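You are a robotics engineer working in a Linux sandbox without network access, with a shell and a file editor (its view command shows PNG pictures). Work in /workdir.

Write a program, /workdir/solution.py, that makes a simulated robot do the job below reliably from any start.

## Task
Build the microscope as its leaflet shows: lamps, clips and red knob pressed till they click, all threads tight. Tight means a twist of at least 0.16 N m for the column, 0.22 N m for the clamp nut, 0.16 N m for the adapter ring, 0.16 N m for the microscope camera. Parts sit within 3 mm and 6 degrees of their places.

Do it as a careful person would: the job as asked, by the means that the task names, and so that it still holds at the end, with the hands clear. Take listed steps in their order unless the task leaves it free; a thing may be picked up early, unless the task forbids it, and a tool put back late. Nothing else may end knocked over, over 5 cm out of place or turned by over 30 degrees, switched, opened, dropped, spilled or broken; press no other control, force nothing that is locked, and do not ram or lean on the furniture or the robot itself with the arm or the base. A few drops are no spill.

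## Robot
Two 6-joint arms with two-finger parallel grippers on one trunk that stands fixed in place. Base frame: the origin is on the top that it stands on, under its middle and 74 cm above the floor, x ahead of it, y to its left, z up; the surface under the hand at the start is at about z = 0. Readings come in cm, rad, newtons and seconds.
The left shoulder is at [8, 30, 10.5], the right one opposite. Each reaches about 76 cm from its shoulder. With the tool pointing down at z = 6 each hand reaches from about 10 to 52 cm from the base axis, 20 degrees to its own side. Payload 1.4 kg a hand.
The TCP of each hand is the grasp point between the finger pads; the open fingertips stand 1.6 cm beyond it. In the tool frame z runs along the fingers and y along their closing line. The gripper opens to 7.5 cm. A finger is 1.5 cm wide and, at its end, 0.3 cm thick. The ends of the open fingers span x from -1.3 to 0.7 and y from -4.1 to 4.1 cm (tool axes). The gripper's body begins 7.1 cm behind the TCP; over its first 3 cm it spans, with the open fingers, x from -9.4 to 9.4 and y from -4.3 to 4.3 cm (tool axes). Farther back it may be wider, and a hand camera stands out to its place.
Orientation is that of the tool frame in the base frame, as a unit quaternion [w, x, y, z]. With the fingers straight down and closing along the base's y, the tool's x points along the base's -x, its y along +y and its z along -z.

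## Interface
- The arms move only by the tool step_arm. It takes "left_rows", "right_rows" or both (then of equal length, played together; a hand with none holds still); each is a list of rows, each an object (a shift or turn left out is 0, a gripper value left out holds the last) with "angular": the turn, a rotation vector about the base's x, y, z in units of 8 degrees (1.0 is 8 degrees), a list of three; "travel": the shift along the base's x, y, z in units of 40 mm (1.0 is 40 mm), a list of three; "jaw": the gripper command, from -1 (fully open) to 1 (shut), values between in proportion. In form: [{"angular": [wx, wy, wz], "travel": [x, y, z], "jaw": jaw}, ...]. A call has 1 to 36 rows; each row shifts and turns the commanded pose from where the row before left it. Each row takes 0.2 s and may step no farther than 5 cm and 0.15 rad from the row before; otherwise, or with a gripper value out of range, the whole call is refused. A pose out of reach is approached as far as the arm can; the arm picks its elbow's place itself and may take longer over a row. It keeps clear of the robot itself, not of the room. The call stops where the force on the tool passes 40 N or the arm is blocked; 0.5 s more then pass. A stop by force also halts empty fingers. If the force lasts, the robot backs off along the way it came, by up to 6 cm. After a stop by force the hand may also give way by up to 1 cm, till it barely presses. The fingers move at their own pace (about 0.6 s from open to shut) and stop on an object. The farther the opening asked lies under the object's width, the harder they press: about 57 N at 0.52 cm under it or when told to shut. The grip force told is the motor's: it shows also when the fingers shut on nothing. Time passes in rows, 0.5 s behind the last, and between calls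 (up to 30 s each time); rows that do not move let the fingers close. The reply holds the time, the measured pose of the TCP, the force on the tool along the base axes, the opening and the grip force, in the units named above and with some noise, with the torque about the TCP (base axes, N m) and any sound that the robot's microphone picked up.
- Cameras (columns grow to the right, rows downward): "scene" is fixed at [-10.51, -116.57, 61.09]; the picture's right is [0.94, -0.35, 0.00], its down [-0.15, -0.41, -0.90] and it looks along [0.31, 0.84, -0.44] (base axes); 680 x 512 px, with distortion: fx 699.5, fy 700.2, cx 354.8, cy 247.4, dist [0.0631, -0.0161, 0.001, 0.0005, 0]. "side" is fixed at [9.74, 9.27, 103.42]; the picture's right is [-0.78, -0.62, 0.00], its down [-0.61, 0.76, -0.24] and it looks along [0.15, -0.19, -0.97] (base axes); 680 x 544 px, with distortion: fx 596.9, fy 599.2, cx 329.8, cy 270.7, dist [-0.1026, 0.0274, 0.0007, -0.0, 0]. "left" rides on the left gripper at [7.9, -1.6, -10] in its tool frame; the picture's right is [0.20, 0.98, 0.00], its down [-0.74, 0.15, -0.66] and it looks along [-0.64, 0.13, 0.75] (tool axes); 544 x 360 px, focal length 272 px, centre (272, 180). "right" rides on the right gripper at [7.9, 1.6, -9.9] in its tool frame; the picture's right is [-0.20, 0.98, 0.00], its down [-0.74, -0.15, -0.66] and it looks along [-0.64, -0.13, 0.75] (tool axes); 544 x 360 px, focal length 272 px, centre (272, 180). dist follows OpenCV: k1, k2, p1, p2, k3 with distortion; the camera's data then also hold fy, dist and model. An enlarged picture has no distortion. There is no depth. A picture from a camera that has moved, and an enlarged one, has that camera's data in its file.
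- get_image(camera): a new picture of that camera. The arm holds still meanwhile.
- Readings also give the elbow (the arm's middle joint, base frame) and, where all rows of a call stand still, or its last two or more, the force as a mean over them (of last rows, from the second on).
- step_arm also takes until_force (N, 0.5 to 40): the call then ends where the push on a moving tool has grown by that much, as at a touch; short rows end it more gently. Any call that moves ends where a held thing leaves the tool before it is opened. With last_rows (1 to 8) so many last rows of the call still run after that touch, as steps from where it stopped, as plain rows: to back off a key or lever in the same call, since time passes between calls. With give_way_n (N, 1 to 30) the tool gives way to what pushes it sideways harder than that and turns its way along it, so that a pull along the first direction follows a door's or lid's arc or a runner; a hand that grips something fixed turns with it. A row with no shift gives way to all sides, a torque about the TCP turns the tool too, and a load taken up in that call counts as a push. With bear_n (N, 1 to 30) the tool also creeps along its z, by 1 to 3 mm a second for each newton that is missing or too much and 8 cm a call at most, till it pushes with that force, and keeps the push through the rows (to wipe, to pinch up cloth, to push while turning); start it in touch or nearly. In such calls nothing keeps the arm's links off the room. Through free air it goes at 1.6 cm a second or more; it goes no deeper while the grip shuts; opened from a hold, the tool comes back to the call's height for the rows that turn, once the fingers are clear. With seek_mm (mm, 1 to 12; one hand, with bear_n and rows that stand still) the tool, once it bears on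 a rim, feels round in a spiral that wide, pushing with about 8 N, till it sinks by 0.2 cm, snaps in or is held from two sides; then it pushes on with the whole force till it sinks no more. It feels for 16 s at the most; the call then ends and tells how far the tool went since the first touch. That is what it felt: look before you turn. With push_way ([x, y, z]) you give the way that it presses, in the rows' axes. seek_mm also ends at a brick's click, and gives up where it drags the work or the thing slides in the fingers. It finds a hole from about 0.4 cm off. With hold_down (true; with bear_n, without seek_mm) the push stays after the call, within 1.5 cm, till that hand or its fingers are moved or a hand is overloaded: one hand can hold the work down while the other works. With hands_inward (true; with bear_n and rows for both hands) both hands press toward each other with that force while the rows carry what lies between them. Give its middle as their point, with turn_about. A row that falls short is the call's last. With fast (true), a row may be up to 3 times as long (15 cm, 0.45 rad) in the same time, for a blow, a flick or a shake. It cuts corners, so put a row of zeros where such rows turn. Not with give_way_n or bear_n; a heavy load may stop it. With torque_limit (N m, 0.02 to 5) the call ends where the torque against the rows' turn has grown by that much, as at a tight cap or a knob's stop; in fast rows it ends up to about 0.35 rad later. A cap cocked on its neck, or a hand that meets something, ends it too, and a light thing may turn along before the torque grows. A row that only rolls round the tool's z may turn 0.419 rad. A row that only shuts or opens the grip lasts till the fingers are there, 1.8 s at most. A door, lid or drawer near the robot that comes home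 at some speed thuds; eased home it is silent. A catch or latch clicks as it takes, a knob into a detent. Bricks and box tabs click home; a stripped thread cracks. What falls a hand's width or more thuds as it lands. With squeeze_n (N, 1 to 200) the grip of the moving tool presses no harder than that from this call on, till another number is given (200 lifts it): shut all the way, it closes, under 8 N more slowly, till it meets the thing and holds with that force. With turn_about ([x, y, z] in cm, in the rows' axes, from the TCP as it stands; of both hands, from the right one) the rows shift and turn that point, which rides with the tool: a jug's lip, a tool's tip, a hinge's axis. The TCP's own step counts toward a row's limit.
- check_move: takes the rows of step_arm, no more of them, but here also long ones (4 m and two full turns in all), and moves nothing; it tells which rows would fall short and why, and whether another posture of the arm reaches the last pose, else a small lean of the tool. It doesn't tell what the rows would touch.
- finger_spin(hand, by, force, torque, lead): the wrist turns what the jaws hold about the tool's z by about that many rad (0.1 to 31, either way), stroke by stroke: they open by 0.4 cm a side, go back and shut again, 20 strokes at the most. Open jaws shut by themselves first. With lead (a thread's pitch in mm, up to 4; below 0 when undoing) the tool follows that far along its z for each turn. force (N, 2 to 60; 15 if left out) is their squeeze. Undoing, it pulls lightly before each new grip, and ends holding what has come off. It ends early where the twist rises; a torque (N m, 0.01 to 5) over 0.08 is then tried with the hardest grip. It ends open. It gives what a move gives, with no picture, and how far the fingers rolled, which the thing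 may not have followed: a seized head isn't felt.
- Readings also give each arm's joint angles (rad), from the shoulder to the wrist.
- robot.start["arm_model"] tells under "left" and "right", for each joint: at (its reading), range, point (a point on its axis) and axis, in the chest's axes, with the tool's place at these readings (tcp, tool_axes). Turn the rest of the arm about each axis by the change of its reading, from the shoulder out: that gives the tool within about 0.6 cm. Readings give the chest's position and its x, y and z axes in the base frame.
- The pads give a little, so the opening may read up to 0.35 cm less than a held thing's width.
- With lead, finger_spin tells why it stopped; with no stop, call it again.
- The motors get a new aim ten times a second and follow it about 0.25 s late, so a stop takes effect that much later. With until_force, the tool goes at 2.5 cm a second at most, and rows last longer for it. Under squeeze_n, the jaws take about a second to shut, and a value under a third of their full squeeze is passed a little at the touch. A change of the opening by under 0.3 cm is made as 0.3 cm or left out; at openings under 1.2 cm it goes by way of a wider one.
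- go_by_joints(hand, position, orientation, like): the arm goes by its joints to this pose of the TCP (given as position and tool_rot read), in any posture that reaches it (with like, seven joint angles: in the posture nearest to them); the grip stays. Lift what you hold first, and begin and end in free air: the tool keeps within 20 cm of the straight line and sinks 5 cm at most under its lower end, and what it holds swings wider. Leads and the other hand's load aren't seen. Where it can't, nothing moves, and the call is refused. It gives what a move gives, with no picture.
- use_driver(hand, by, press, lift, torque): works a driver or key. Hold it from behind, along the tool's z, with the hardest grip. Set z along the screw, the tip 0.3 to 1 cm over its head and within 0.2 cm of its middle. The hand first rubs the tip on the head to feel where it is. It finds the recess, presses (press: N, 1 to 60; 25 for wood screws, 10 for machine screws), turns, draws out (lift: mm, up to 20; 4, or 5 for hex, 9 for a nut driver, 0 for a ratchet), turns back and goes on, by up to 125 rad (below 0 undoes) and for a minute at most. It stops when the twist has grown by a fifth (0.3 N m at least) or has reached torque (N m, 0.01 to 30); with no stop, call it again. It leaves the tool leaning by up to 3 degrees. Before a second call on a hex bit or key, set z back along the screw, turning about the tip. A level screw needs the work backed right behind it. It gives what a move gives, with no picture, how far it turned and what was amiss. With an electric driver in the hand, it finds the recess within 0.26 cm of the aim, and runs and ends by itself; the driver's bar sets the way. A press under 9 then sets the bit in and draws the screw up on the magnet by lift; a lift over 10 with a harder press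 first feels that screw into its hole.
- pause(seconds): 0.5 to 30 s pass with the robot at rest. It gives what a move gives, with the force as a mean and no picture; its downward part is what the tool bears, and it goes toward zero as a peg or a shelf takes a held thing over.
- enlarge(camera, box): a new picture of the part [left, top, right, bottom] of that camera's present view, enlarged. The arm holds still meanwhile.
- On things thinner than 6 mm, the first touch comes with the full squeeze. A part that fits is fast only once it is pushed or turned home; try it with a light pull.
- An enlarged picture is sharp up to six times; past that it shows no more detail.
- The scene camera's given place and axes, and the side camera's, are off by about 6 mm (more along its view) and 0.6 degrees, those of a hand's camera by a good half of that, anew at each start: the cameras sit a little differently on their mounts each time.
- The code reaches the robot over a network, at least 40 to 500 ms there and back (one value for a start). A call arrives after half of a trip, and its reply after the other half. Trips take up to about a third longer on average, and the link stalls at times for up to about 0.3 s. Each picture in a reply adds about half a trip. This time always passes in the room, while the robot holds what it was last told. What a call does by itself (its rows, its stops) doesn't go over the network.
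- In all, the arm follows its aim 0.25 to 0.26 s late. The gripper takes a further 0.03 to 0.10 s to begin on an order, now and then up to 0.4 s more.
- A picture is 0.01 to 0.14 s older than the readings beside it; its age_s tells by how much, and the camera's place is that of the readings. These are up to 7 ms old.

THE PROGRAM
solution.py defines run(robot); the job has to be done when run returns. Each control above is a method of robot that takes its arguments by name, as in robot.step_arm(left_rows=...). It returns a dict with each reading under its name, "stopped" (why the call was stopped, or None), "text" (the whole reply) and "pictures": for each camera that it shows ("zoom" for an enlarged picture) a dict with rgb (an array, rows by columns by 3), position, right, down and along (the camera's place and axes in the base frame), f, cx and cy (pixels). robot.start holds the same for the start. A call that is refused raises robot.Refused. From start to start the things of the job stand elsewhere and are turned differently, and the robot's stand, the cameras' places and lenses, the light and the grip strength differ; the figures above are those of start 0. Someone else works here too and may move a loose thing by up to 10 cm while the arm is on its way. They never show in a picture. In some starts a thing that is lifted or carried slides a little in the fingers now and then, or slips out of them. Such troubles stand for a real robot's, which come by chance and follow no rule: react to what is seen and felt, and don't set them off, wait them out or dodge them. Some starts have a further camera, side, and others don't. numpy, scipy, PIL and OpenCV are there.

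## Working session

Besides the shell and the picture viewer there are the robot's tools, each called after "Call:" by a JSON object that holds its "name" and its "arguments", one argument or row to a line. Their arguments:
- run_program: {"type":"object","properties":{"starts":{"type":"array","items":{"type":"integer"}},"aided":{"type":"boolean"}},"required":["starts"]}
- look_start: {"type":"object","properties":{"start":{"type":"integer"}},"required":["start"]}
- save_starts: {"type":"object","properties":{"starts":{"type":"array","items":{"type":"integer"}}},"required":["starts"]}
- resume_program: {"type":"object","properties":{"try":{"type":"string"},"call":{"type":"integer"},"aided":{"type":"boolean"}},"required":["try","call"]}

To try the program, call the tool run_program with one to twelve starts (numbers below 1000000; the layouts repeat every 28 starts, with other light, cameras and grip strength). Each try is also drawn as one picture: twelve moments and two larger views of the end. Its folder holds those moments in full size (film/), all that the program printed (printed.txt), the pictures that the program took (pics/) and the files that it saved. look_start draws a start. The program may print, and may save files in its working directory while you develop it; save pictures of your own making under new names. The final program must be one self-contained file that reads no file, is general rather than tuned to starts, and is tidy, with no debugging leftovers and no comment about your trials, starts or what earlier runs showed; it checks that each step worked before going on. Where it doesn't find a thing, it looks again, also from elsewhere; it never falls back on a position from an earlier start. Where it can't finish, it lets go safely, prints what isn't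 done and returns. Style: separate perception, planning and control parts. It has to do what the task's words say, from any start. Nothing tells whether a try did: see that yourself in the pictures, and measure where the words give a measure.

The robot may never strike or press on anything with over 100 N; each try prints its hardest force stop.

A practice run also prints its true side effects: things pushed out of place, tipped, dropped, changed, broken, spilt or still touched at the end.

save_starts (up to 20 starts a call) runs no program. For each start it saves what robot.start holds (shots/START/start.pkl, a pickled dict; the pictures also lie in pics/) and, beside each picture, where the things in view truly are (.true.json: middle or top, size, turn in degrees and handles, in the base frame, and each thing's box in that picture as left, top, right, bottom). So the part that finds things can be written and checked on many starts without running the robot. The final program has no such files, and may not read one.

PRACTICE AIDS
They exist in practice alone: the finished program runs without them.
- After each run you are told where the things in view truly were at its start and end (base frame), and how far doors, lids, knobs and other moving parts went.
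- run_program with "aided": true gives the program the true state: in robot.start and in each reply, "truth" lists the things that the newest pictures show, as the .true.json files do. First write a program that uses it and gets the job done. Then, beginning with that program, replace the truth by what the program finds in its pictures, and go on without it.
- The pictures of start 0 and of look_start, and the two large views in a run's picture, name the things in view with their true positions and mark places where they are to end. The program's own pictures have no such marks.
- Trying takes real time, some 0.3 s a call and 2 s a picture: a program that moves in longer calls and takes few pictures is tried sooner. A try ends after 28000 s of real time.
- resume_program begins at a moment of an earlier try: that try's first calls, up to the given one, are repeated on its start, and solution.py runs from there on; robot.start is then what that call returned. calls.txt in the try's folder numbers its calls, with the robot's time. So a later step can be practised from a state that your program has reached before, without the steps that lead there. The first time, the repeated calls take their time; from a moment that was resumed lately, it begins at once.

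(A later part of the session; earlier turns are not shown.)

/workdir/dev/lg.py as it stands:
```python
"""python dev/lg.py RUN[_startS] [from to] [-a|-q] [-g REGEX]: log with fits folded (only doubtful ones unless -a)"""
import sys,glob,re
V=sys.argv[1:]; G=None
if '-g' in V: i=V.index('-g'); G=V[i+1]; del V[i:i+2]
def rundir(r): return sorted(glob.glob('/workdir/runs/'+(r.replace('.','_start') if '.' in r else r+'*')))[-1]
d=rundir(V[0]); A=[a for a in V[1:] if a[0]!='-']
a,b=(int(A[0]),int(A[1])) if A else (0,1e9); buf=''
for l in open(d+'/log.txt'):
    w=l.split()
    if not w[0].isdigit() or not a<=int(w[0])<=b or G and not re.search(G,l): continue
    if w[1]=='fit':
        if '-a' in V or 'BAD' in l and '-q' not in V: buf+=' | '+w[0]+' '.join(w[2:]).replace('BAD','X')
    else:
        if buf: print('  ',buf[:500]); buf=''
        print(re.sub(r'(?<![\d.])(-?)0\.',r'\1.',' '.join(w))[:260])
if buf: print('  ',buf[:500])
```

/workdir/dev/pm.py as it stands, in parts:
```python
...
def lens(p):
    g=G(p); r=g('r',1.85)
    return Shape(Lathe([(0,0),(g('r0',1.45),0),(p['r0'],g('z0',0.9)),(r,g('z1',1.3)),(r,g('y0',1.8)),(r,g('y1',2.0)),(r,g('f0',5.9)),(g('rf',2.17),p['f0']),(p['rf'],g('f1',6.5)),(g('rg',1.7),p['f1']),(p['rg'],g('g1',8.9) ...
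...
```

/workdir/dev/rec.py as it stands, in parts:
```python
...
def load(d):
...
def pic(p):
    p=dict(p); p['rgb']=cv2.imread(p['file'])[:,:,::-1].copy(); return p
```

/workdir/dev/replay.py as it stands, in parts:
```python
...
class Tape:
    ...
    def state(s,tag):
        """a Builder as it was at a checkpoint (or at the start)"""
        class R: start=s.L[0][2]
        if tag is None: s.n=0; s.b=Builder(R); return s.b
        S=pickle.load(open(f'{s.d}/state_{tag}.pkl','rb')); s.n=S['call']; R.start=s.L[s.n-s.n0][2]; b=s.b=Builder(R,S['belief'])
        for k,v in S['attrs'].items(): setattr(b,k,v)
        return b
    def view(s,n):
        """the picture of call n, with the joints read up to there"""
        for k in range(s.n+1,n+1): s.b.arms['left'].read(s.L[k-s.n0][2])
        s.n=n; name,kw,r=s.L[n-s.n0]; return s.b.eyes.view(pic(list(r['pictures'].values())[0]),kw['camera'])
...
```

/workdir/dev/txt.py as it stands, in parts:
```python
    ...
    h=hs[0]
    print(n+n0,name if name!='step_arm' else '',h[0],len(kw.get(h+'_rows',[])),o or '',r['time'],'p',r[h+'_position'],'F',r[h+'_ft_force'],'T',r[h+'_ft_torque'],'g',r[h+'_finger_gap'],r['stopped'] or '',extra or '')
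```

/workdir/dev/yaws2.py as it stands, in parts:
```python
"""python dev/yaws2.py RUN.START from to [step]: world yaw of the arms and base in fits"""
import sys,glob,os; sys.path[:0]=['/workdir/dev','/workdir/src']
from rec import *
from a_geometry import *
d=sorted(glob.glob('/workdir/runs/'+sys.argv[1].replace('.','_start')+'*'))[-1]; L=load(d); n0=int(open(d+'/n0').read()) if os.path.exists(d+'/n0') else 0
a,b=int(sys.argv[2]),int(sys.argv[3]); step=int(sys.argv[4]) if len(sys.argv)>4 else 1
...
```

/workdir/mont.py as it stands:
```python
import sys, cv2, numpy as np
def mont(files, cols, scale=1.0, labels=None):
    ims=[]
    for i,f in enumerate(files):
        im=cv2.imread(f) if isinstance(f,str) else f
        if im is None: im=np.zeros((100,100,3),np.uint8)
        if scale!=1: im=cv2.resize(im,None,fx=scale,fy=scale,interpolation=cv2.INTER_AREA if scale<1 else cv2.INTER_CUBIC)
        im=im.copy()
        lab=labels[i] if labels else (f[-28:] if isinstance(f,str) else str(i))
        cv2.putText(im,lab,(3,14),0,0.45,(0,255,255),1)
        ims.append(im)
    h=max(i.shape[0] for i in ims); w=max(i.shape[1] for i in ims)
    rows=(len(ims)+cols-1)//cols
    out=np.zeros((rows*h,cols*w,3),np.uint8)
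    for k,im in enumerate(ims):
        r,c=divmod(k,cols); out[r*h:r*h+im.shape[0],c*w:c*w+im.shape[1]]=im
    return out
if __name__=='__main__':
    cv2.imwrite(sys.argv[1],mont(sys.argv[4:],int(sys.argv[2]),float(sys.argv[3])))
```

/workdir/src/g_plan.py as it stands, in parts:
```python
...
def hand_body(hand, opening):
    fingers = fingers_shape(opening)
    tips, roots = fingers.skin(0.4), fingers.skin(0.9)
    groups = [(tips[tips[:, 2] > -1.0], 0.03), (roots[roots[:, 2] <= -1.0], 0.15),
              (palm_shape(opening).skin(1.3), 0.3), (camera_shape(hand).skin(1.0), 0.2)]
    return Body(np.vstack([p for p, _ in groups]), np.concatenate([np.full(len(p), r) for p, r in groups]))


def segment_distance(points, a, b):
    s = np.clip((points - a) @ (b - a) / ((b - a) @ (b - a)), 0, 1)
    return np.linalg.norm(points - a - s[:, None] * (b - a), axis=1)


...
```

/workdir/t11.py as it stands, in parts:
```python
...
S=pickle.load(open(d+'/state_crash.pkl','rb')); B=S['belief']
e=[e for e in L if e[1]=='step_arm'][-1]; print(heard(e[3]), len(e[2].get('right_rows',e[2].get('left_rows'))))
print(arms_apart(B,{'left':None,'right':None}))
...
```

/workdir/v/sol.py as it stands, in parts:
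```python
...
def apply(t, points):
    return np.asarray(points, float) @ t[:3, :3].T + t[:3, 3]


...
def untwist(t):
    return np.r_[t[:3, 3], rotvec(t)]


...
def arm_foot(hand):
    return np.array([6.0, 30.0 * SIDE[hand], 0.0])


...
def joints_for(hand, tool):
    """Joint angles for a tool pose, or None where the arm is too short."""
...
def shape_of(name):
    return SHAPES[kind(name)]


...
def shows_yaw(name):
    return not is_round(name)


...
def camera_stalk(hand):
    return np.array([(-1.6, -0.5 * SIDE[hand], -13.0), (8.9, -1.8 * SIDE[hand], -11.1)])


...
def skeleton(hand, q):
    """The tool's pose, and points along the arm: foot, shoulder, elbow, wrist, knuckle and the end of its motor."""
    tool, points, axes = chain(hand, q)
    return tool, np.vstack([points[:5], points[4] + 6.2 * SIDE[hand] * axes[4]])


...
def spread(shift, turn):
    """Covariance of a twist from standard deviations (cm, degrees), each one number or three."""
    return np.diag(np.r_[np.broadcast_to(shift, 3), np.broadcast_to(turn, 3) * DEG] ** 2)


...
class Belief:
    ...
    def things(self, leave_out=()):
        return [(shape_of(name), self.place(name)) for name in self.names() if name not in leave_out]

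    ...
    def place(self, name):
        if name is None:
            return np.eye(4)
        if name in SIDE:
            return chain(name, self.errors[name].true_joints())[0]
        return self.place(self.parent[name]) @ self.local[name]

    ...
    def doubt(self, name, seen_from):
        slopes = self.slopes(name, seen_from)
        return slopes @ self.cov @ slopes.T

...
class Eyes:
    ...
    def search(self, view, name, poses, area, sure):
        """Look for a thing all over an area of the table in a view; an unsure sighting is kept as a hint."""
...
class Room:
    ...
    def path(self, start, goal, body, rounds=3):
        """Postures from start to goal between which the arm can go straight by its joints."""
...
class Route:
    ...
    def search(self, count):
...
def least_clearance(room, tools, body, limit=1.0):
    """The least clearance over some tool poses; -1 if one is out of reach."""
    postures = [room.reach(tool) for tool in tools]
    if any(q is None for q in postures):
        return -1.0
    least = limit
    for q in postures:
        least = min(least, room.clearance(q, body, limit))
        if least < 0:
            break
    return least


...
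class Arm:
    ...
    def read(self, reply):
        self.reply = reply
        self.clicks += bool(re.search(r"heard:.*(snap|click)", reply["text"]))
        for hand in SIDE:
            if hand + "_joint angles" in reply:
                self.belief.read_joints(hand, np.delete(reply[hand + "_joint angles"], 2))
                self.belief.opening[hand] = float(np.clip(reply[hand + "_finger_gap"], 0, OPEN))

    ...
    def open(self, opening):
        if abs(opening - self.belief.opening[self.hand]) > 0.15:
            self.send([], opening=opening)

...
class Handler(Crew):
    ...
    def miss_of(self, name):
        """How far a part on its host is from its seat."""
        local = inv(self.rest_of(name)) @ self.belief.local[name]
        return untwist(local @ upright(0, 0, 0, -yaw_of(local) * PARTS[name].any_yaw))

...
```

```bash
cd /workdir; cat > dev/stops.py <<'E'
"""python dev/stops.py RUN.START ...: calls that fell short"""
import sys,glob,os,re; sys.path[:0]=['/workdir/dev','/workdir/src']
from rec import *
np.set_printoptions(suppress=True,precision=2,linewidth=200)
for r in sys.argv[1:]:
  for d in sorted(glob.glob('/workdir/runs/'+(r.replace('.','_start') if '.' in r else r+'*'))):
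    n0=int(open(d+'/n0').read()) if os.path.exists(d+'/n0') else 0; Q={}
    for n,name,kw,rep in load(d):
        if name=='note': continue
        for h in('left','right'):
            if h+'_joint angles' in rep: Q[h]=np.delete(rep[h+'_joint angles'],2),np.array(rep[h+'_position'])
        t=[l for l in rep.get('text','').split('\n') if 'out of reach' in l or 'stopped in' in l or 'heard' in l and not re.search('snap|click',l)]
        if t:
            h='left' if 'left_rows' in kw else 'right'
            print(os.path.basename(d)[9:],n+n0,h,len(kw.get(h+'_rows',[])),re.sub(r'.*out of reach','',t[0])[:170],*Q[h],'other',Q['left' if h=='right' else 'right'][1])
E
python dev/stops.py 045 | cut -c1-300
```

```text
10 749 right 3 , approached as far as the arm can: row 1 (row 1: the arm can't take that pose from this posture; short by 0.0 cm and 0.052 rad) [ 0.61 -0.    2.05  0.11  1.84  0.19] [43.92 -7.64 14.46] other [24.81 34.84 20.6 ]
10 838 left 11 , approached as far as the arm can: row 10 (row 10: the arm would meet the robot's body; short by 2.2 cm and 0.035 rad) [ 0.92 -0.91  2.75  0.41  1.94  0.3 ] [23.08 15.5   7.93] other [41.99 -9.05 20.72]
5 602 left 17 stopped in row 5 (left hand): the held thing left the tool; the commanded pose is now the measured one [0.23 0.34 1.49 1.22 1.55 1.06] [40.26 17.78 10.75] other [33.93 -8.42 21.79]
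5 653 right 6 , approached as far as the arm can: row 2 (row 2: the arm would meet the robot's body; short by 0.6 cm and 0.0 rad) [-0.2  -0.49  2.48  0.78  1.36 -0.43] [ 25.42 -32.15   5.54] other [27.38  1.81 26.3 ]
5 1127 left 6 , approached as far as the arm can: row 4 (row 4: the arm would meet the robot's body; short by 0.3 cm and 0.0 rad) [-0.35 -0.7   2.7   0.86  1.05 -1.  ] [21.03 30.04  2.64] other [ 23.26 -17.49  27.02]
5 1237 left 12 , approached as far as the arm can: row 11 (row 11: the arm would meet the robot's body; short by 1.4 cm and 0.052 rad) [ 0.53 -0.73  2.52  0.84  1.83  0.31] [22.72 23.76  7.67] other [ 35.18 -16.93  27.71]
5 1362 right 14 , approached as far as the arm can: row 1 (row 1: joint 4 at its end (1 is at the shoulder); short by 0.0 cm and 0.087 rad) [1.22 0.18 1.2  1.55 2.52 1.25] [27.57 -3.21 26.75] other [22.98 34.93 20.41]
5 1365 right 4 , approached as far as the arm can: row 2 (row 2: joint 4 at its end (1 is at the shoulder); short by 1.3 cm and 0.017 rad) [1.23 0.2  1.16 1.53 2.52 1.19] [27.88 -2.35 27.1 ] other [22.9  34.99 20.4 ]
7 855 left 4 , approached as far as the arm can: row 2 (row 2: the arm would meet the robot's body; short by 0.6 cm and 0.0 rad) [ 0.48 -0.66  2.7   0.53  1.86  0.33] [25.   23.93  3.32] other [ 35.6  -17.67  26.2 ]
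7 963 left 4 , approached as far as the arm can: row 2 (row 2: the arm would meet the robot's body; short by 0.5 cm and 0.0 rad) [ 1.23 -0.8   2.67  0.86  2.25  0.91] [18.23 18.68  5.57] other [ 41.63 -18.44  28.13]
9 1205 left 4 , approached as far as the arm can: row 2 (row 2: joint 4 at its end (1 is at the shoulder); short by 0.5 cm and 0.017 rad) [-0.29 -0.47  1.71  1.52  1.55 -0.07] [21.39 34.71 23.84] other [ 13.82 -46.77  23.11]
9 1206 left 4 , approached as far as the arm can: row 1 (row 1: joint 4 at its end (1 is at the shoulder); short by 0.6 cm and 0.017 rad) [-0.29 -0.47  1.71  1.53  1.55 -0.07] [21.17 34.67 23.7 ] other [ 13.82 -46.77  23.11]
9 1207 left 2 , approached as far as the arm can: row 1 (row 1: joint 4 at its end (1 is at the shoulder); short by 0.9 cm and 0.017 rad) [-0.3  -0.48  1.71  1.53  1.55 -0.08] [21.13 34.72 23.67] other [ 13.82 -46.77  23.11]
9 1208 left 3 , approached as far as the arm can: row 1 (row 1: joint 4 at its end (1 is at the shoulder); short by 0.8 cm and 0.035 rad) [-0.3  -0.48  1.73  1.53  1.55 -0.08] [20.84 34.74 23.34] other [ 13.82 -46.77  23.11]
9 1209 left 2 , approached as far as the arm can: row 1 (row 1: joint 4 at its end (1 is at the shoulder); short by 0.8 cm and 0.017 rad) [-0.3  -0.48  1.73  1.53  1.56 -0.08] [20.78 34.74 23.31] other [ 13.82 -46.77  23.11]
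9 1210 left 4 , approached as far as the arm can: row 1 (row 1: joint 4 at its end (1 is at the shoulder); short by 0.5 cm and 0.017 rad) [-0.3  -0.49  1.75  1.53  1.56 -0.08] [20.47 34.68 22.89] other [ 13.82 -46.77  23.11]
9 1211 left 2 , approached as far as the arm can: row 1 (row 1: joint 4 at its end (1 is at the shoulder); short by 0.7 cm and 0.017 rad) [-0.3  -0.49  1.76  1.53  1.57 -0.08] [20.4  34.73 22.83] other [ 13.82 -46.77  23.11]
```

```bash
cd /workdir; cat > t31.py <<'E'
import sys,glob,os,re; sys.path[:0]=['/workdir/dev','/workdir/src']
from rec import *
from g_plan import *
np.set_printoptions(suppress=True,precision=1,linewidth=200)
R=[]
for d in sorted(glob.glob('/workdir/runs/*')):
    if not os.path.exists(d+'/rec.pkl'): continue
    for n,name,kw,rep in load(d):
        if name!='step_arm': continue
        h='left' if 'left_rows' in kw else 'right'
        if h+'_joint angles' not in rep: continue
        R.append((h,np.delete(rep[h+'_joint angles'],2),"robot's body" in rep['text'],os.path.basename(d),n))
def feats(h,q):
    tool,J=skeleton(h,q); b=hand_body(h,5.0); m=apply(tool,b.middles); lens=apply(tool,camera_stalk(h)[1:])
    own=np.minimum(segment_distance(m,J[0],J[1])-4.6,segment_distance(m,J[1],J[2])-3.8)-.6*b.reaches
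    foot=arm_foot(h)
    return np.array([own.min(),segment_distance(lens,J[0],J[1])[0],segment_distance(lens,J[1],J[2])[0],np.hypot(*(lens[0]-foot)[:2]),lens[0,2],np.hypot(*(tool[:3,3]-foot)[:2]),segment_distance(J[4:5],J[1],J[2])[0]])
F=np.array([feats(h,q) for h,q,*_ in R]); S=np.array([r[2] for r in R])
for r,f in zip(R,F):
    if r[2]: print('STOP',r[0],r[3],r[4],r[1].round(2).tolist(),f)
for k in (0,1,2):
  print('by',k); seen=set()
  for i in np.argsort(F[:,k]):
    if not S[i] and (R[i][3],R[i][4]//20) not in seen:
        seen.add((R[i][3],R[i][4]//20)); print('  ok',R[i][0],R[i][3],R[i][4],R[i][1].round(2).tolist(),F[i])
        if len(seen)>6: break
E
python t31.py
```

```text
STOP left 045_start10 838 [0.92, -0.91, 2.75, 0.41, 1.94, 0.3] [ 2.3  9.1  9.2 10.5  7.3 22.4 14.8]
STOP right 045_start5 653 [-0.2, -0.49, 2.48, 0.78, 1.36, -0.43] [-0.1  6.2  6.2  7.9 12.  19.5 19. ]
STOP left 045_start5 1127 [-0.35, -0.7, 2.7, 0.86, 1.05, -1.0] [ 0.8  7.8  8.2  8.7  7.  15.  12.9]
STOP left 045_start5 1237 [0.52, -0.73, 2.52, 0.84, 1.83, 0.31] [-0.3  6.1  6.1  7.3 12.2 17.8 17.5]
STOP left 045_start7 855 [0.48, -0.66, 2.7, 0.53, 1.86, 0.33] [ 1.3  7.7  8.1  9.   6.9 19.9 15.2]
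STOP left 045_start7 963 [1.23, -0.8, 2.67, 0.86, 2.25, 0.91] [ 2.2  9.8 10.  11.1  7.2 16.6 13.6]
by 0
  ok left 045_start5 1238 [0.53, -0.74, 2.52, 0.84, 1.83, 0.31] [-0.4  6.   6.   7.2 12.3 17.7 17.4]
  ok right 045_start5 655 [-0.2, -0.5, 2.48, 0.78, 1.36, -0.43] [-0.2  6.2  6.2  7.8 12.1 19.5 18.9]
  ok left 045_start5 689 [-0.17, -0.63, 2.74, 0.4, 1.3, -0.4] [ 0.2  7.   8.   8.2  5.6 21.3 15. ]
  ok left 038_start1 4 [0.37, -0.49, 2.49, 1.29, 2.18, 1.84] [ 0.3 16.3 16.3 18.1  9.4 13.4 15.2]
  ok left 045_start5 1125 [-0.4, -0.74, 2.63, 0.98, 1.03, -1.05] [ 0.5  7.6  7.7  8.8  8.9 14.5 13.9]
  ok left 045_start7 636 [0.02, -0.68, 2.61, 0.92, 1.83, 0.53] [ 0.5  7.1  7.1  8.1 10.8 14.1 14.9]
  ok left 045_start7 640 [-0.02, -0.62, 2.67, 0.78, 1.81, 0.49] [ 0.7  7.2  7.3  8.1  8.7 14.8 14.1]
by 1
  ok left 045_start5 1238 [0.53, -0.74, 2.52, 0.84, 1.83, 0.31] [-0.4  6.   6.   7.2 12.3 17.7 17.4]
  ok right 045_start5 655 [-0.2, -0.5, 2.48, 0.78, 1.36, -0.43] [-0.2  6.2  6.2  7.8 12.1 19.5 18.9]
  ok left 045_start5 689 [-0.17, -0.63, 2.74, 0.4, 1.3, -0.4] [ 0.2  7.   8.   8.2  5.6 21.3 15. ]
  ok left 045_start7 641 [-0.02, -0.63, 2.61, 0.87, 1.81, 0.49] [ 0.7  7.1  7.1  8.2 10.5 14.8 15.2]
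  ok left 045_start7 636 [0.02, -0.68, 2.61, 0.92, 1.83, 0.53] [ 0.5  7.1  7.1  8.1 10.8 14.1 14.9]
  ok right 029_start4 61 [-0.3, -0.59, 2.56, 0.74, 1.76, 0.34] [ 1.1  7.3  7.3  8.8 10.9 18.7 17.4]
  ok left 045_start7 857 [0.48, -0.69, 2.54, 0.72, 1.86, 0.33] [ 1.1  7.3  7.3  9.  11.1 19.9 17.8]
by 2
  ok left 045_start5 1238 [0.53, -0.74, 2.52, 0.84, 1.83, 0.31] [-0.4  6.   6.   7.2 12.3 17.7 17.4]
  ok right 045_start5 655 [-0.2, -0.5, 2.48, 0.78, 1.36, -0.43] [-0.2  6.2  6.2  7.8 12.1 19.5 18.9]
  ok left 045_start7 641 [-0.02, -0.63, 2.61, 0.87, 1.81, 0.49] [ 0.7  7.1  7.1  8.2 10.5 14.8 15.2]
  ok left 045_start5 1614 [0.18, -0.66, 2.23, 1.13, 1.51, -0.19] [ 1.3  9.6  7.1  3.8 19.9 16.7 21.4]
  ok left 045_start7 636 [0.02, -0.68, 2.61, 0.92, 1.83, 0.53] [ 0.5  7.1  7.1  8.1 10.8 14.1 14.9]
  ok left 045_start5 1501 [0.18, -0.65, 2.22, 1.13, 1.51, -0.19] [ 1.4  9.7  7.2  3.8 20.  16.7 21.5]
  ok left 045_start5 1547 [0.18, -0.65, 2.22, 1.13, 1.5, -0.19] [ 1.4  9.7  7.3  3.9 20.  16.8 21.5]
```

```bash
cd /workdir; cat > t32.py <<'E'
import sys,glob,os,re; sys.path[:0]=['/workdir/dev','/workdir/src']
from devrun import *
for run,n,h in (('5',653,'right'),('5',1127,'left'),('5',1237,'left'),('7',855,'left'),('7',963,'left')):
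    S=pickle.load(open(f'runs/045_start{run}/state_trouble{n}.pkl','rb')); aim=S['arms'][h][0]
    q=joints_for(h,aim); tool,J=skeleton(h,q)
    print(run,n,q,'cam',apply(tool,camera_stalk(h)[1])-arm_foot(h),'tcp',tool[:3,3]-arm_foot(h),'wrist',J[3]-arm_foot(h))
E
python t32.py; python dev/lg.py 045.7 848 860; python dev/lg.py 045.5 647 660;  python dev/lg.py 045.10 836 842
```

```text
5 653 [-0.21 -0.49  2.49  0.76  1.35 -0.44] cam [ 6.82 -4.17 11.62] tcp [19.51 -2.26  5.23] wrist [14.09 -2.93 29.05]
5 1127 [-0.34 -0.71  2.7   0.85  1.06 -0.99] cam [3.77 7.8  6.99] tcp [15.04  0.07  2.63] wrist [ 9.08  3.24 26.  ]
5 1237 [ 0.52 -0.72  2.53  0.83  1.83  0.32] cam [ 3.12 -6.68 11.98] tcp [16.67 -6.17  7.33] wrist [ 8.55 -4.92 30.27]
7 855 [ 0.49 -0.65  2.7   0.52  1.87  0.33] cam [ 5.38 -7.49  6.97] tcp [19.21 -6.14  3.39] wrist [ 9.36 -4.93 25.61]
7 963 [ 1.22 -0.8   2.68  0.84  2.24  0.89] cam [ -1.95 -10.94   7.1 ] tcp [ 12.29 -11.4    5.42] wrist [ 2.85 -7.81 27.16]
    | 848r focus arm 252 0.45/4.5 X | 848r lamp bracket 106 0.25/0.8 X | 848r screen bracket 247 0.17/1.3 X | 848r collar 23 0.26/0.7 X | 848r spacer 55 0.13/0.7 X | 848r nut 90 0.30/1.5 X | 848r washer 53 0.09/0.1 X | 848r lens 300 0.29/3.2 X
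848 END lens [ .05 -.01 .17 -.3 .24 -. ]
848 SAVED lens wall 2056 cpu 174
850 TAKE adapter left 35.00 .00 .25 (0, 0)
855 TROUBLE the left hand was stopped: the arm would meet the robot's body
855 SAVED trouble855 wall 2063 cpu 176
859 TAKE adapter left 35.00 312.00 .25 (0, 0)
    | 860l tray 97 0.62/1.6 X | 860l lamp bracket 12 1.00/0.3 X | 860l monitor 18 0.67/0.6 X
    | 647r focus arm 86 0.57/2.0 X
647 END screen bracket [-.06 -.05 .09 .44 3.21 -.02]
647 SAVED screen bracket wall 1078 cpu 159
648 TAKE washer right 28.00 96.00 -.30 (0, 0)
    | 649r column 19 1.00/0.6 X | 649r screen bracket 15 1.00/2.1 X | 649r spacer 23 1.00/0.5 X | 649r collar 22 1.00/0.5 X
653 TROUBLE the right hand was stopped: the arm would meet the robot's body
653 SAVED trouble653 wall 1084 cpu 161
657 TAKE washer right 28.00 48.00 -.30 (0, 0)
    | 836r base 19 1.00/1.2 X | 836l lamp bracket 19 1.00/0.4 X
836 END lamp bracket [ .04 .05 -.08 .7 .15 -.55]
836 SAVED lamp bracket wall 1322 cpu 273
838 TROUBLE the left arm was stopped on its way: the arm would meet the robot's body
838 SAVED trouble838 wall 1329 cpu 276
842 TAKE spacer right 49.00 60.00 2.60 (0, 0)
```

```bash
cd /workdir; python dev/lg.py 045.9 1111 1134 -a | cut -c1-520; python dev/ov.py 045.9 1112 1121 1123 1124 1125 1126
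```

```text
1111 TAKE screen bracket left -7.00 .00 -1.10 (13.5, .88)
    | 1112l screen bracket 195 1.00/2.6 | 1112l monitor 126 0.83/1.6 | 1113l screen bracket 206 1.00/1.1 | 1115l screen bracket 112 1.00/2.8
1119 at grasp [-.05 -.54 .07 .37 .13 .54]
1120 width 1.69 1.76
    | 1121l screen bracket 177 0.93/0.3 | 1121l monitor 117 0.72/0.7 | 1122l screen bracket 177 0.93/0.1
1122 remeasured left 1 [-.05 .04 -.03 -.37 -.19 -1.42]
1124 remeasured right 0 [-.05 .04 -.03 -.37 -.19 -1.42]
1126 TROUBLE the base is not where it should be
1126 SAVED trouble1126 wall 2866 cpu 250
    | 1133l tray 140 0.83/1.9 | 1133l monitor 100 0.80/1.1
1133 looking for base [28.75 -6. . ]
```

View /workdir/v/a.png

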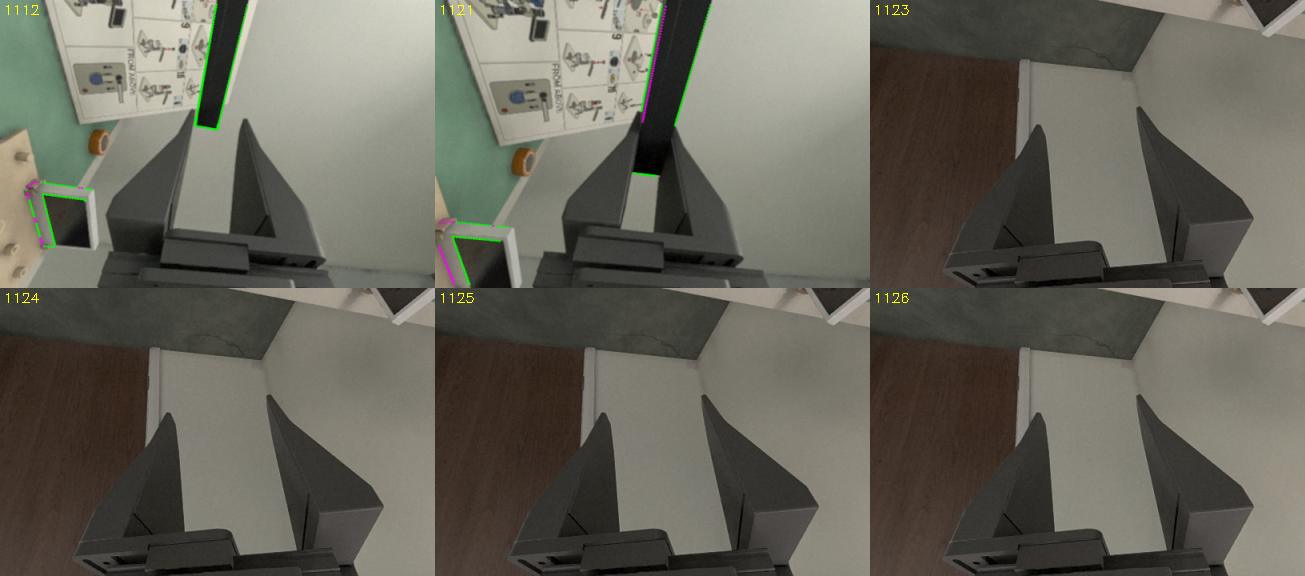

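```bash
cd /workdir; python dev/lg.py 045.8 567 582 | cut -c1-200; python dev/lg.py 045.10 957 963 | cut -c1-200; python dev/lg.py 045.9 300 434 -q | grep -v "turn 1[0-9][0-9]" | tail -52 | cut -c1-70 | paste - -
```

```text
    | 567r column 71 0.42/0.4 X
567 END focus arm [ .04 .12 .04 -.09 -.04 .31]
567 SAVED focus arm wall 929 cpu 127
569 TAKE screen bracket left .00 36.00 .25 (0, 0)
    | 570l nut 41 0.00/0.0 X | 570l collar 12 1.00/0.9 X | 571l base 21 0.10/0.7 X | 573l base 20 0.70/0.4 X | 573l screen bracket 234 0.09/0.7 X
575 at grasp [ .02 -.03 .02 .12 .02 -.17]
576 width 3.19 3.40
    | 578l base 58 0.55/3.1 X
578 in hand True [.18 .17 .06 2.01 .19 1.78] force [ .5 -.8 -.9]
578 TROUBLE no hold in which the screen bracket can be put home
578 SAVED trouble578 wall 948 cpu 136
580 TROUBLE no hold in which the screen bracket can be put home
580 SAVED trouble580 wall 958 cpu 141
582 TROUBLE no hold in which the screen bracket can be put home
582 SAVED trouble582 wall 969 cpu 147
957 END focus arm [ .01 .05 .04 -.09 -.39 -.12]
957 SAVED focus arm wall 1477 cpu 299
957 TROUBLE no way to take the screen bracket
957 SAVED trouble957 wall 1479 cpu 301
959 TROUBLE no way to take the screen bracket
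959 SAVED trouble959 wall 1483 cpu 303
961 TROUBLE no way to take the screen bracket
961 SAVED trouble961 wall 1486 cpu 305
963 TROUBLE no way to take the screen bracket
963 SAVED trouble963 wall 1489 cpu 307
313 turn 28.80 .04 [.8 1. 2.8] .11 1.90	314 turn 28.80 .02 [-.6 -.9 2.9] .11 1.90
315 turn 28.80 .06 [2.3 .2 2. ] .11 1.92	316 turn 28.80 .03 [-.5 -2.7 -.4] .11 1.90
317 turn 28.80 -.02 [ .1 -1.2 .4] .11 1.90	320 turn 28.80 .04 [.8 .5 2.9] .06 1.92
321 turn 28.80 .03 [1. 1.1 2.4] .06 1.92	322 turn 28.80 .02 [ .7 -.3 .5] .06 1.92
323 turn 28.80 .03 [ . -1.9 1.9] .06 1.92	324 turn 28.80 .23 [ .5 -2. 1. ] .06 1.92
327 turn 28.80 .39 [6.8 1.2 4.1] -.00 1.90	330 turn 25.00 .25 [ 1.1 -2.8 1.9] -.00 1.92
333 turn 28.80 .19 [3. 1.3 2.6] -.02 1.90	334 turn 28.80 .30 [4.5 1.7 .6] -.02 1.92
337 turn 25.00 .25 [ 1.9 -.8 -.5] -.01 1.92	340 turn 28.80 .22 [2.8 1.7 1.4] -.01 1.90
341 turn 28.80 .23 [3.3 .5 2. ] -.01 1.92	342 turn 28.80 .12 [ 2.2 -1.5 -.5] -.01 1.90
343 turn 28.80 .28 [ .8 -1.2 .3] -.01 1.90	346 turn 25.00 .28 [ 1.2 -.8 1. ] -.01 1.92
349 turn 28.80 .25 [2.7 .7 1.5] -.01 1.90	352 turn 25.00 .19 [ .3 -1.5 .3] -.01 1.92
355 turn 28.80 .18 [.9 .4 3.4] -.01 1.90	356 turn 28.80 .29 [3.1 .8 1.7] -.01 1.92
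359 turn 25.00 .17 [-.7 -2.6 -.3] -.02 1.92	362 turn 28.80 .20 [1.1 .6 1.2] -.02 1.90
363 turn 28.80 .27 [3.6 1.3 .6] -.02 1.92	366 turn 25.00 .08 [ 2.7 -.2 . ] -.01 1.92
369 turn 28.80 .23 [1.7 .7 2.1] -.02 1.90	370 turn 28.80 .26 [ 3.6 -1.1 1.8] -.02 1.92
373 turn 25.00 .16 [ . -1.6 .1] -.01 1.92	376 turn 28.80 .24 [1.3 .6 2.6] -.02 1.90
379 turn 25.00 .12 [ 1.1 -.9 .5] -.01 1.92	379 TROUBLE the column doesn't get tight
379 SAVED trouble379 wall 679 cpu 84	383 TURN column right 56.00 144.00 10
391 turn 28.80 .37 [4.7 1.1 2.4] -.01 1.90	394 turn 25.00 .29 [ .9 -2.2 .7] -.01 1.92
397 turn 28.80 .36 [4.1 .5 1.7] -.01 1.90	400 turn 25.00 .23 [ 1.7 -2.3 -.7] -.01 1.92
403 turn 28.80 .38 [5.1 2.2 2.4] -.02 1.90	406 turn 25.00 .11 [ 3.1 .5 -.2] -.01 1.92
409 turn 28.80 .25 [2.1 .8 2.3] -.02 1.90	412 turn 25.00 .18 [-1.4 -3. 1.7] -.02 1.92
415 turn 28.80 .49 [-.3 -1.7 2.2] -.02 1.90	418 turn 25.00 .13 [ 2.3 -.1 -.1] -.02 1.92
421 turn 28.80 .25 [1.8 .3 1. ] -.02 1.90	424 turn 25.00 .25 [-3.4 -4.3 -.7] -.02 1.92
427 turn 28.80 .12 [1.6 .8 1.9] -.02 1.90	428 turn 28.80 .26 [ 2.3 -.3 .2] -.02 1.92
431 turn 25.00 .41 [ 2.4 -.5 .3] -.02 1.92	434 SAVED column wall 778 cpu 90
```

```bash
cd /workdir; python dev/lg.py 045.5 1345 1440 | grep -v "looking" | cut -c1-230
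```

```text
1345 turn 30.16 .02 [.6 .9 4.1] .01 4.77
1346 turn 30.16 .05 [-.4 -.9 .8] .01 4.77
1347 turn 30.16 .08 [-1.5 -1.2 2.2] .01 4.77
    | 1351r lens 34 0.59/0.6 X | 1351r adapter 161 0.57/2.5 X
1352 turn 31.53 .12 [ .7 -1.9 1. ] -.01 4.80
1353 turn 31.53 .08 [ . .1 -.3] -.01 4.80
1354 turn 31.53 -.06 [-1.3 -.4 .2] -.01 4.80
    | 1356r lens 73 0.60/0.6 X | 1356r adapter 163 0.52/2.4 X | 1358r adapter 220 0.43/1.4 X
1359 turn 30.80 .08 [2.2 .8 4.2] .05 4.77
1360 turn 30.80 .05 [-.3 -.3 .6] .05 4.77
1361 turn 30.80 -.07 [-.3 -5.5 -1.5] .05 4.77
1362 TROUBLE the right hand was stopped: joint 4 at its end (1 is at the shoulder)
1362 SAVED trouble1362 wall 3927 cpu 320
1365 TROUBLE the right hand was stopped: joint 4 at its end (1 is at the shoulder)
1365 SAVED trouble1365 wall 3929 cpu 320
1368 RATCHET .00 102.00 88.00 336.00
1368 TURN camera right 56.00 102.00 2.80
    | 1370r screen bracket 198 0.33/1.9 X | 1370r adapter 59 0.37/0.4 X | 1370r washer 18 0.72/0.4 X | 1371r lens 48 0.60/0.7 X | 1371r adapter 225 0.40/1.9 X | 1374r lens 47 0.42/1.8 X | 1374r adapter 224 0.36/1.0 X | 1374r camer
1375 turn 25.23 .13 [ 1.2 -.2 2.3] -.15 4.86
1376 turn 25.23 .18 [-.5 -1.8 .6] -.15 4.86
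1377 turn 25.23 -.02 [-2.2 .3 1.5] -.15 4.86
    | 1379r adapter 275 0.43/2.8 X
1380 turn -11.08 -.06 [3.3 .6 4.7] -.07 4.80
1380 TROUBLE no way to take the lens
1380 SAVED trouble1380 wall 3999 cpu 326
1384 RATCHET .00 102.00 88.00 348.00
1384 TURN camera right 56.00 102.00 2.80
    | 1387r screen bracket 228 0.40/1.2 X | 1387r adapter 100 0.43/0.4 X | 1387r washer 21 0.71/0.9 X | 1388r lens 15 0.82/0.5 X | 1388r adapter 300 0.42/0.6 X | 1391r adapter 295 0.27/1.9 X
1392 turn 32.53 .06 [.2 .2 1.9] -.05 4.77
1393 turn 32.53 .16 [ .6 -.1 .2] -.05 4.77
1394 turn 32.53 .08 [-.2 -1.4 .8] -.05 4.77
    | 1396r adapter 276 0.44/1.9 X | 1398r adapter 280 0.35/2.2 X | 1398r camera 156 0.37/1.3 X
1399 turn 29.14 .04 [1.1 1.6 4.4] -.01 4.86
1400 turn 29.14 .12 [1.4 .2 2.1] -.01 4.83
1401 turn 29.14 .12 [ 1.2 -.9 -.4] -.01 4.83
    | 1403r adapter 300 0.33/2.2 X | 1405r lens 15 0.42/0.3 X | 1405r adapter 300 0.26/1.3 X
1406 turn 31.29 .12 [ .6 -1.3 -.1] -.01 4.77
1407 turn 31.29 .08 [ .3 -.2 .9] -.01 4.77
1408 turn 31.29 .19 [-.2 -2.4 -.3] -.01 4.77
    | 1410r adapter 300 0.39/2.7 X
1411 turn 30.06 .12 [ .7 .3 -.6] -.02 4.77
1412 turn 30.06 .08 [ .1 -.2 -.1] -.02 4.77
1413 turn 30.06 .17 [ .9 -3.2 -.2] -.02 4.77
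    | 1415r adapter 285 0.26/2.3 X | 1417r adapter 300 0.26/1.4 X
1418 turn 29.33 -.07 [-1.3 .2 -.1] -.03 4.83
1419 turn 29.33 .17 [ .9 -2.4 .1] -.03 4.80
1420 turn 29.33 .03 [. .5 2.5] -.03 4.80
    | 1422r adapter 294 0.40/2.9 X | 1424r adapter 268 0.26/2.2 X
1425 turn 31.27 .11 [1.9 .6 1.7] -.04 4.77
1426 turn 31.27 .06 [-.3 -.4 -.3] -.04 4.77
1427 turn 31.27 .05 [ .3 -1.6 .7] -.04 4.77
    | 1429r lens 18 0.79/1.1 X | 1429r adapter 300 0.33/1.4 X | 1431r adapter 300 0.36/1.8 X
1432 turn -17.08 -.07 [ 4.6 -1. 4.5] .02 4.80
1434 TAKE lens left 88.00 348.00 6.20 (0, 0)
    | 1435l screen bracket 21 0.86/0.5 X | 1435l focus arm 293 0.46/3.3 X | 1435l lens 300 0.52/4.8 X | 1435l camera 128 0.68/1.2 X | 1435l adapter 61 0.26/2.6 X | 1436l focus arm 282 0.55/3.7 X | 1436l camera 143 0.53/2.6 X | 143
1437 TROUBLE the lens is not where it should be
1437 SAVED trouble1437 wall 4334 cpu 338
```

```bash
cd /workdir; python dev/ov.py 045.5 1280 1351 1358 1387 1435 1437; python dev/lg.py 045.5 1262 1345 -a | grep -v "^1... turn" | cut -c1-200 | head -24
```

```text
1262 lowered .15 [ .02 -.07 .41 -.13 .49 -.08] [ 3.2 -5.3 4.8]
1263 nudged [ .03 -.09 .28 -.2 .09 -.16] [-1.39 1.73 .2 ]
1266 let go [ .03 -.09 .28 -.2 .09 -.16]
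    | 1267l focus arm 41 0.66/0.1 | 1267l screen bracket 168 0.09/1.1 X | 1267l adapter 142 0.58/1.4 X | 1268r adapter 162 0.46/1.5 X | 1268l camera 300 0.98/0.6 | 1268r camera 171 0.98/3.9
1268 END camera [ . -.01 .26 -.85 .28 -. ]
1268 RATCHET .00 96.00 88.00 324.00
1268 TURN camera right 56.00 96.00 2.80
    | 1272r screen bracket 168 0.82/2.3 | 1272r focus arm 182 0.61/2.5 X | 1272r lens 126 0.54/2.1 X | 1272r camera 54 1.00/1.6 | 1272r spacer 19 0.95/0.6 X | 1272r adapter 56 0.25/0.4 X | 1272r nut 7
    | 1279r lens 37 0.91/1.2 | 1279r adapter 212 0.52/2.2 X | 1279r camera 190 0.86/1.1
    | 1282r adapter 209 0.43/1.7 X | 1282r camera 169 0.96/2.2
    | 1285r adapter 185 0.51/1.4 X | 1285r camera 187 0.90/2.1
    | 1288r lens 37 1.00/0.7 | 1288r adapter 243 0.53/2.0 X | 1288r camera 170 0.83/1.0 | 1290r lens 45 0.90/1.4 | 1290r adapter 216 0.51/2.1 X | 1290r camera 174 0.87/3.3
    | 1295r lens 17 1.00/0.6 X | 1295r adapter 216 0.45/2.3 X | 1295r camera 185 0.87/2.5
    | 1300r adapter 182 0.55/0.8 X | 1300r camera 167 0.87/1.6
    | 1305r adapter 182 0.60/0.7 X | 1305r camera 182 0.88/1.8
    | 1310r adapter 221 0.51/1.1 X | 1310r camera 178 0.78/2.5
    | 1315r lens 36 0.50/0.8 X | 1315r adapter 189 0.60/1.7 X | 1315r camera 190 0.85/2.2
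    | 1320r adapter 190 0.53/2.5 X | 1320r camera 175 0.77/1.9 | 1322r adapter 185 0.60/1.0 X | 1322r camera 173 0.71/1.4
    | 1327r adapter 192 0.65/2.2 | 1327r camera 175 0.77/1.1 | 1329r lens 30 0.64/0.9 | 1329r adapter 191 0.48/1.0 X | 1329r camera 166 0.82/2.9
    | 1334r lens 20 1.00/1.1 X | 1334r adapter 201 0.80/2.4 | 1334r camera 147 0.87/2.2
    | 1339r lens 85 0.70/1.3 | 1339r adapter 198 0.46/2.7 X | 1339r camera 188 0.82/4.9
    | 1344r adapter 140 0.75/3.0 | 1344r camera 137 0.92/2.7
```

View /workdir/v/a.png

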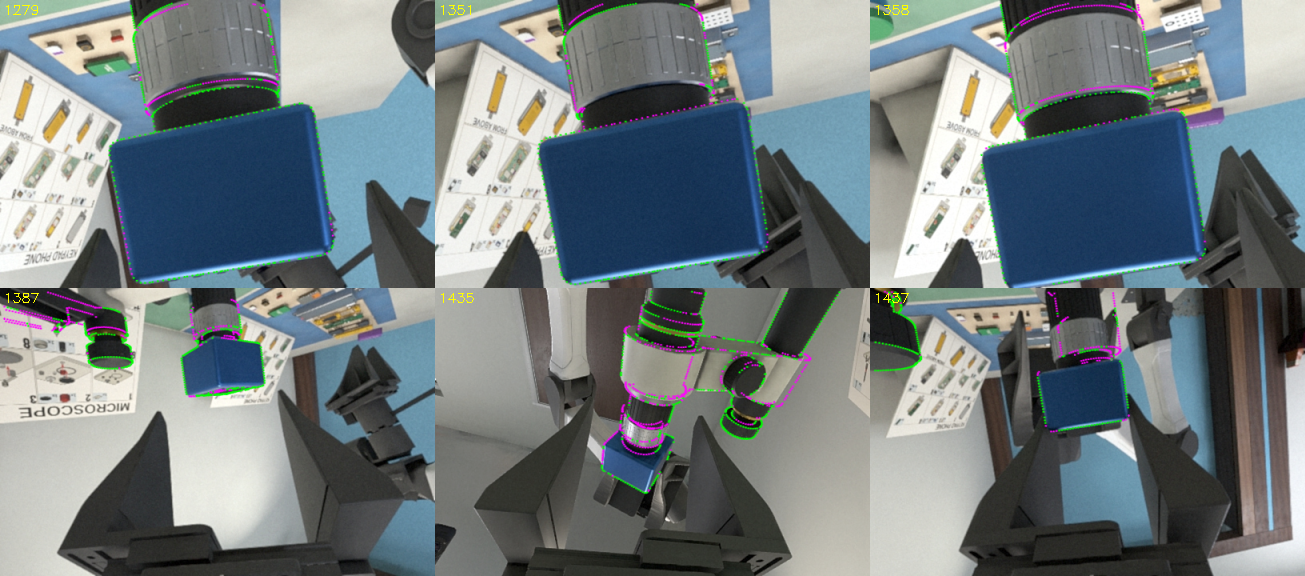

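```bash
cd /workdir; cat > t33.py <<'E'
import sys; sys.path.insert(0,'dev')
from replay import *
T=Tape('045.5')
for tag,pics in (('trouble1437',(1435,1436,1437)),('trouble1362',(1358,))):
    b=T.state(tag); B=b.belief
    print(tag,{n:(b.miss_of(n)*SHOW).round(2).tolist() for n in (*ARMS,'lens','adapter','camera')})
    print({h:(B.errors[h].x[:13]/DEG).round(2).tolist() for h in SIDE})
    for n in pics:
        name,kw,r=T.L[n]; v=b.eyes.view(pic(list(r['pictures'].values())[0]),kw['camera'])
        for k in ('nut','spacer','focus arm','screen bracket','lamp bracket','lens','adapter','camera'):
            g=B.place(k); f=Fit(v,shape_of(k),g,spread(0.3,2.5 if not shows_yaw(k) else (2,2,5)),B.things([k]))
            if f.count>30: print(n,v.hand,k,f.count,'%.2f'%f.share,untwist(inv(B.place('base'))@f.place@inv(g)@B.place('base'))[3:]/DEG,inv(B.place('base'))[:3,:3]@(f.place[:3,3]-g[:3,3]),'prior',np.sqrt(np.diag(B.doubt(k,v.hand+' eye')))*SHOW)
E
python t33.py
```

```text
trouble1437 {'lamp bracket': [-0.03, -0.06, -0.0, 0.18, -0.11, -3.25], 'focus arm': [0.02, 0.01, -0.0, 0.4, -0.82, -19.91], 'screen bracket': [-0.01, 0.03, 0.01, 0.29, 0.83, -3.94], 'lens': [-0.07, -0.08, 0.13, 0.94, 0.59, -0.0], 'adapter': [-0.03, 0.0, 0.09, -0.64, -0.68, 0.0], 'camera': [-0.32, -1.14, 0.03, -1.82, 0.15, 0.01]}
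{'left': [0.65, 0.01, -1.01, -4.4, 1.44, 6.94, 0.08, 0.14, 0.33, 0.18, 0.11, 0.05, -0.0], 'right': [-0.82, -0.09, -0.72, -2.81, 0.08, 0.61, 0.04, 0.06, 0.29, 1.11, 0.09, 0.04, 0.01]}
1435 left nut 93 0.98 [ 1.06 -1.89  0.  ] [0.12 0.06 0.06] prior [0.03 0.04 0.03 0.18 0.17 0.71]
1435 left spacer 50 1.00 [-0.29  0.61  0.  ] [0.22 0.09 0.02] prior [0.05 0.05 0.02 0.65 0.59 0.71]
1435 left focus arm 289 0.75 [ 0.37 -0.04 -6.41] [0.01 0.01 0.05] prior [0.05 0.05 0.04 0.42 0.56 0.61]
1435 left lens 300 0.71 [ 0.3  -1.09 -0.02] [-0.72  0.6   0.13] prior [0.1  0.07 0.07 0.31 0.39 0.61]
1435 left adapter 41 0.85 [-0.61  0.29 -0.01] [-0.51  0.56  0.27] prior [0.05 0.08 0.07 0.3  0.24 0.61]
1435 left camera 125 0.68 [ 0.64 -1.13  8.8 ] [-0.01 -0.16 -0.06] prior [0.06 0.07 0.03 0.44 0.28 1.82]
1436 left nut 135 0.94 [ 1.29 -2.11  0.01] [0.02 0.03 0.01] prior [0.03 0.04 0.03 0.18 0.17 0.71]
1436 left spacer 43 1.00 [ 0.16  0.13 -0.  ] [-0.01  0.02  0.01] prior [0.05 0.05 0.02 0.65 0.59 0.71]
1436 left focus arm 279 0.72 [ 0.11 -0.27 -6.21] [0.06 0.02 0.06] prior [0.05 0.05 0.04 0.42 0.56 0.61]
1436 left screen bracket 41 0.95 [-0.32  0.45  0.01] [0.15 0.06 0.07] prior [0.05 0.03 0.03 0.63 0.67 3.04]
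1436 left lens 300 0.65 [ 0.32 -1.02 -0.02] [-0.72  0.61  0.13] prior [0.1  0.07 0.07 0.31 0.39 0.61]
1436 left adapter 68 0.74 [-1.05  0.89 -0.02] [-0.5   0.55  0.26] prior [0.05 0.08 0.07 0.3  0.24 0.61]
1436 left camera 116 0.42 [ 0.37 -0.63  3.29] [-0.22 -0.17  0.43] prior [0.06 0.07 0.03 0.44 0.28 1.82]
1437 right nut 100 0.94 [ 0.72 -0.21 -0.  ] [-0.02  0.01  0.01] prior [0.06 0.02 0.02 0.18 0.17 0.72]
1437 right lens 49 0.92 [ 0.15 -1.72 -0.04] [-0.58  0.54  0.01] prior [0.1  0.06 0.07 0.31 0.39 0.63]
1437 right adapter 136 0.32 [-2.6  -0.37 -0.03] [0.19 0.13 0.08] prior [0.04 0.07 0.07 0.31 0.24 0.63]
1437 right camera 73 0.86 [ 0.45 -0.72  0.04] [ 0.05  0.02 -0.03] prior [0.05 0.06 0.02 0.45 0.28 1.8 ]
trouble1362 {'lamp bracket': [-0.03, -0.05, -0.0, 0.18, -0.11, -3.24], 'focus arm': [0.03, 0.03, -0.02, 0.59, -1.43, -17.07], 'screen bracket': [-0.02, 0.05, 0.01, 0.29, -0.11, -3.97], 'lens': [-0.06, -0.07, 0.11, -0.15, 0.72, -0.0], 'adapter': [-0.03, 0.0, 0.09, -0.62, -0.71, 0.0], 'camera': [-0.01, -0.14, 0.05, -0.67, 0.39, -0.0]}
{'left': [0.64, 0.02, -1.02, -4.39, 1.45, 6.93, 0.08, 0.14, 0.32, 0.18, 0.11, 0.05, -0.0], 'right': [-0.81, -0.09, -0.74, -2.81, 0.08, 0.61, 0.04, 0.06, 0.28, 1.11, 0.09, 0.05, 0.01]}
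1358 right screen bracket 172 0.46 [ 1.3  -0.43  1.52] [ 0.18 -0.36 -0.77] prior [0.1  0.06 0.05 0.62 0.6  2.33]
1358 right lens 201 0.28 [-4.93 -4.37 -0.11] [-0.63  0.22  0.13] prior [0.14 0.09 0.06 0.3  0.4  0.84]
1358 right adapter 178 0.33 [-2.42 -2.29 -0.05] [-0.08  0.05  0.25] prior [0.06 0.13 0.06 0.33 0.24 0.84]
1358 right camera 162 0.25 [-1.45  0.42 -1.95] [-0.15  0.51  0.08] prior [0.13 0.07 0.07 0.53 0.55 8.69]
```

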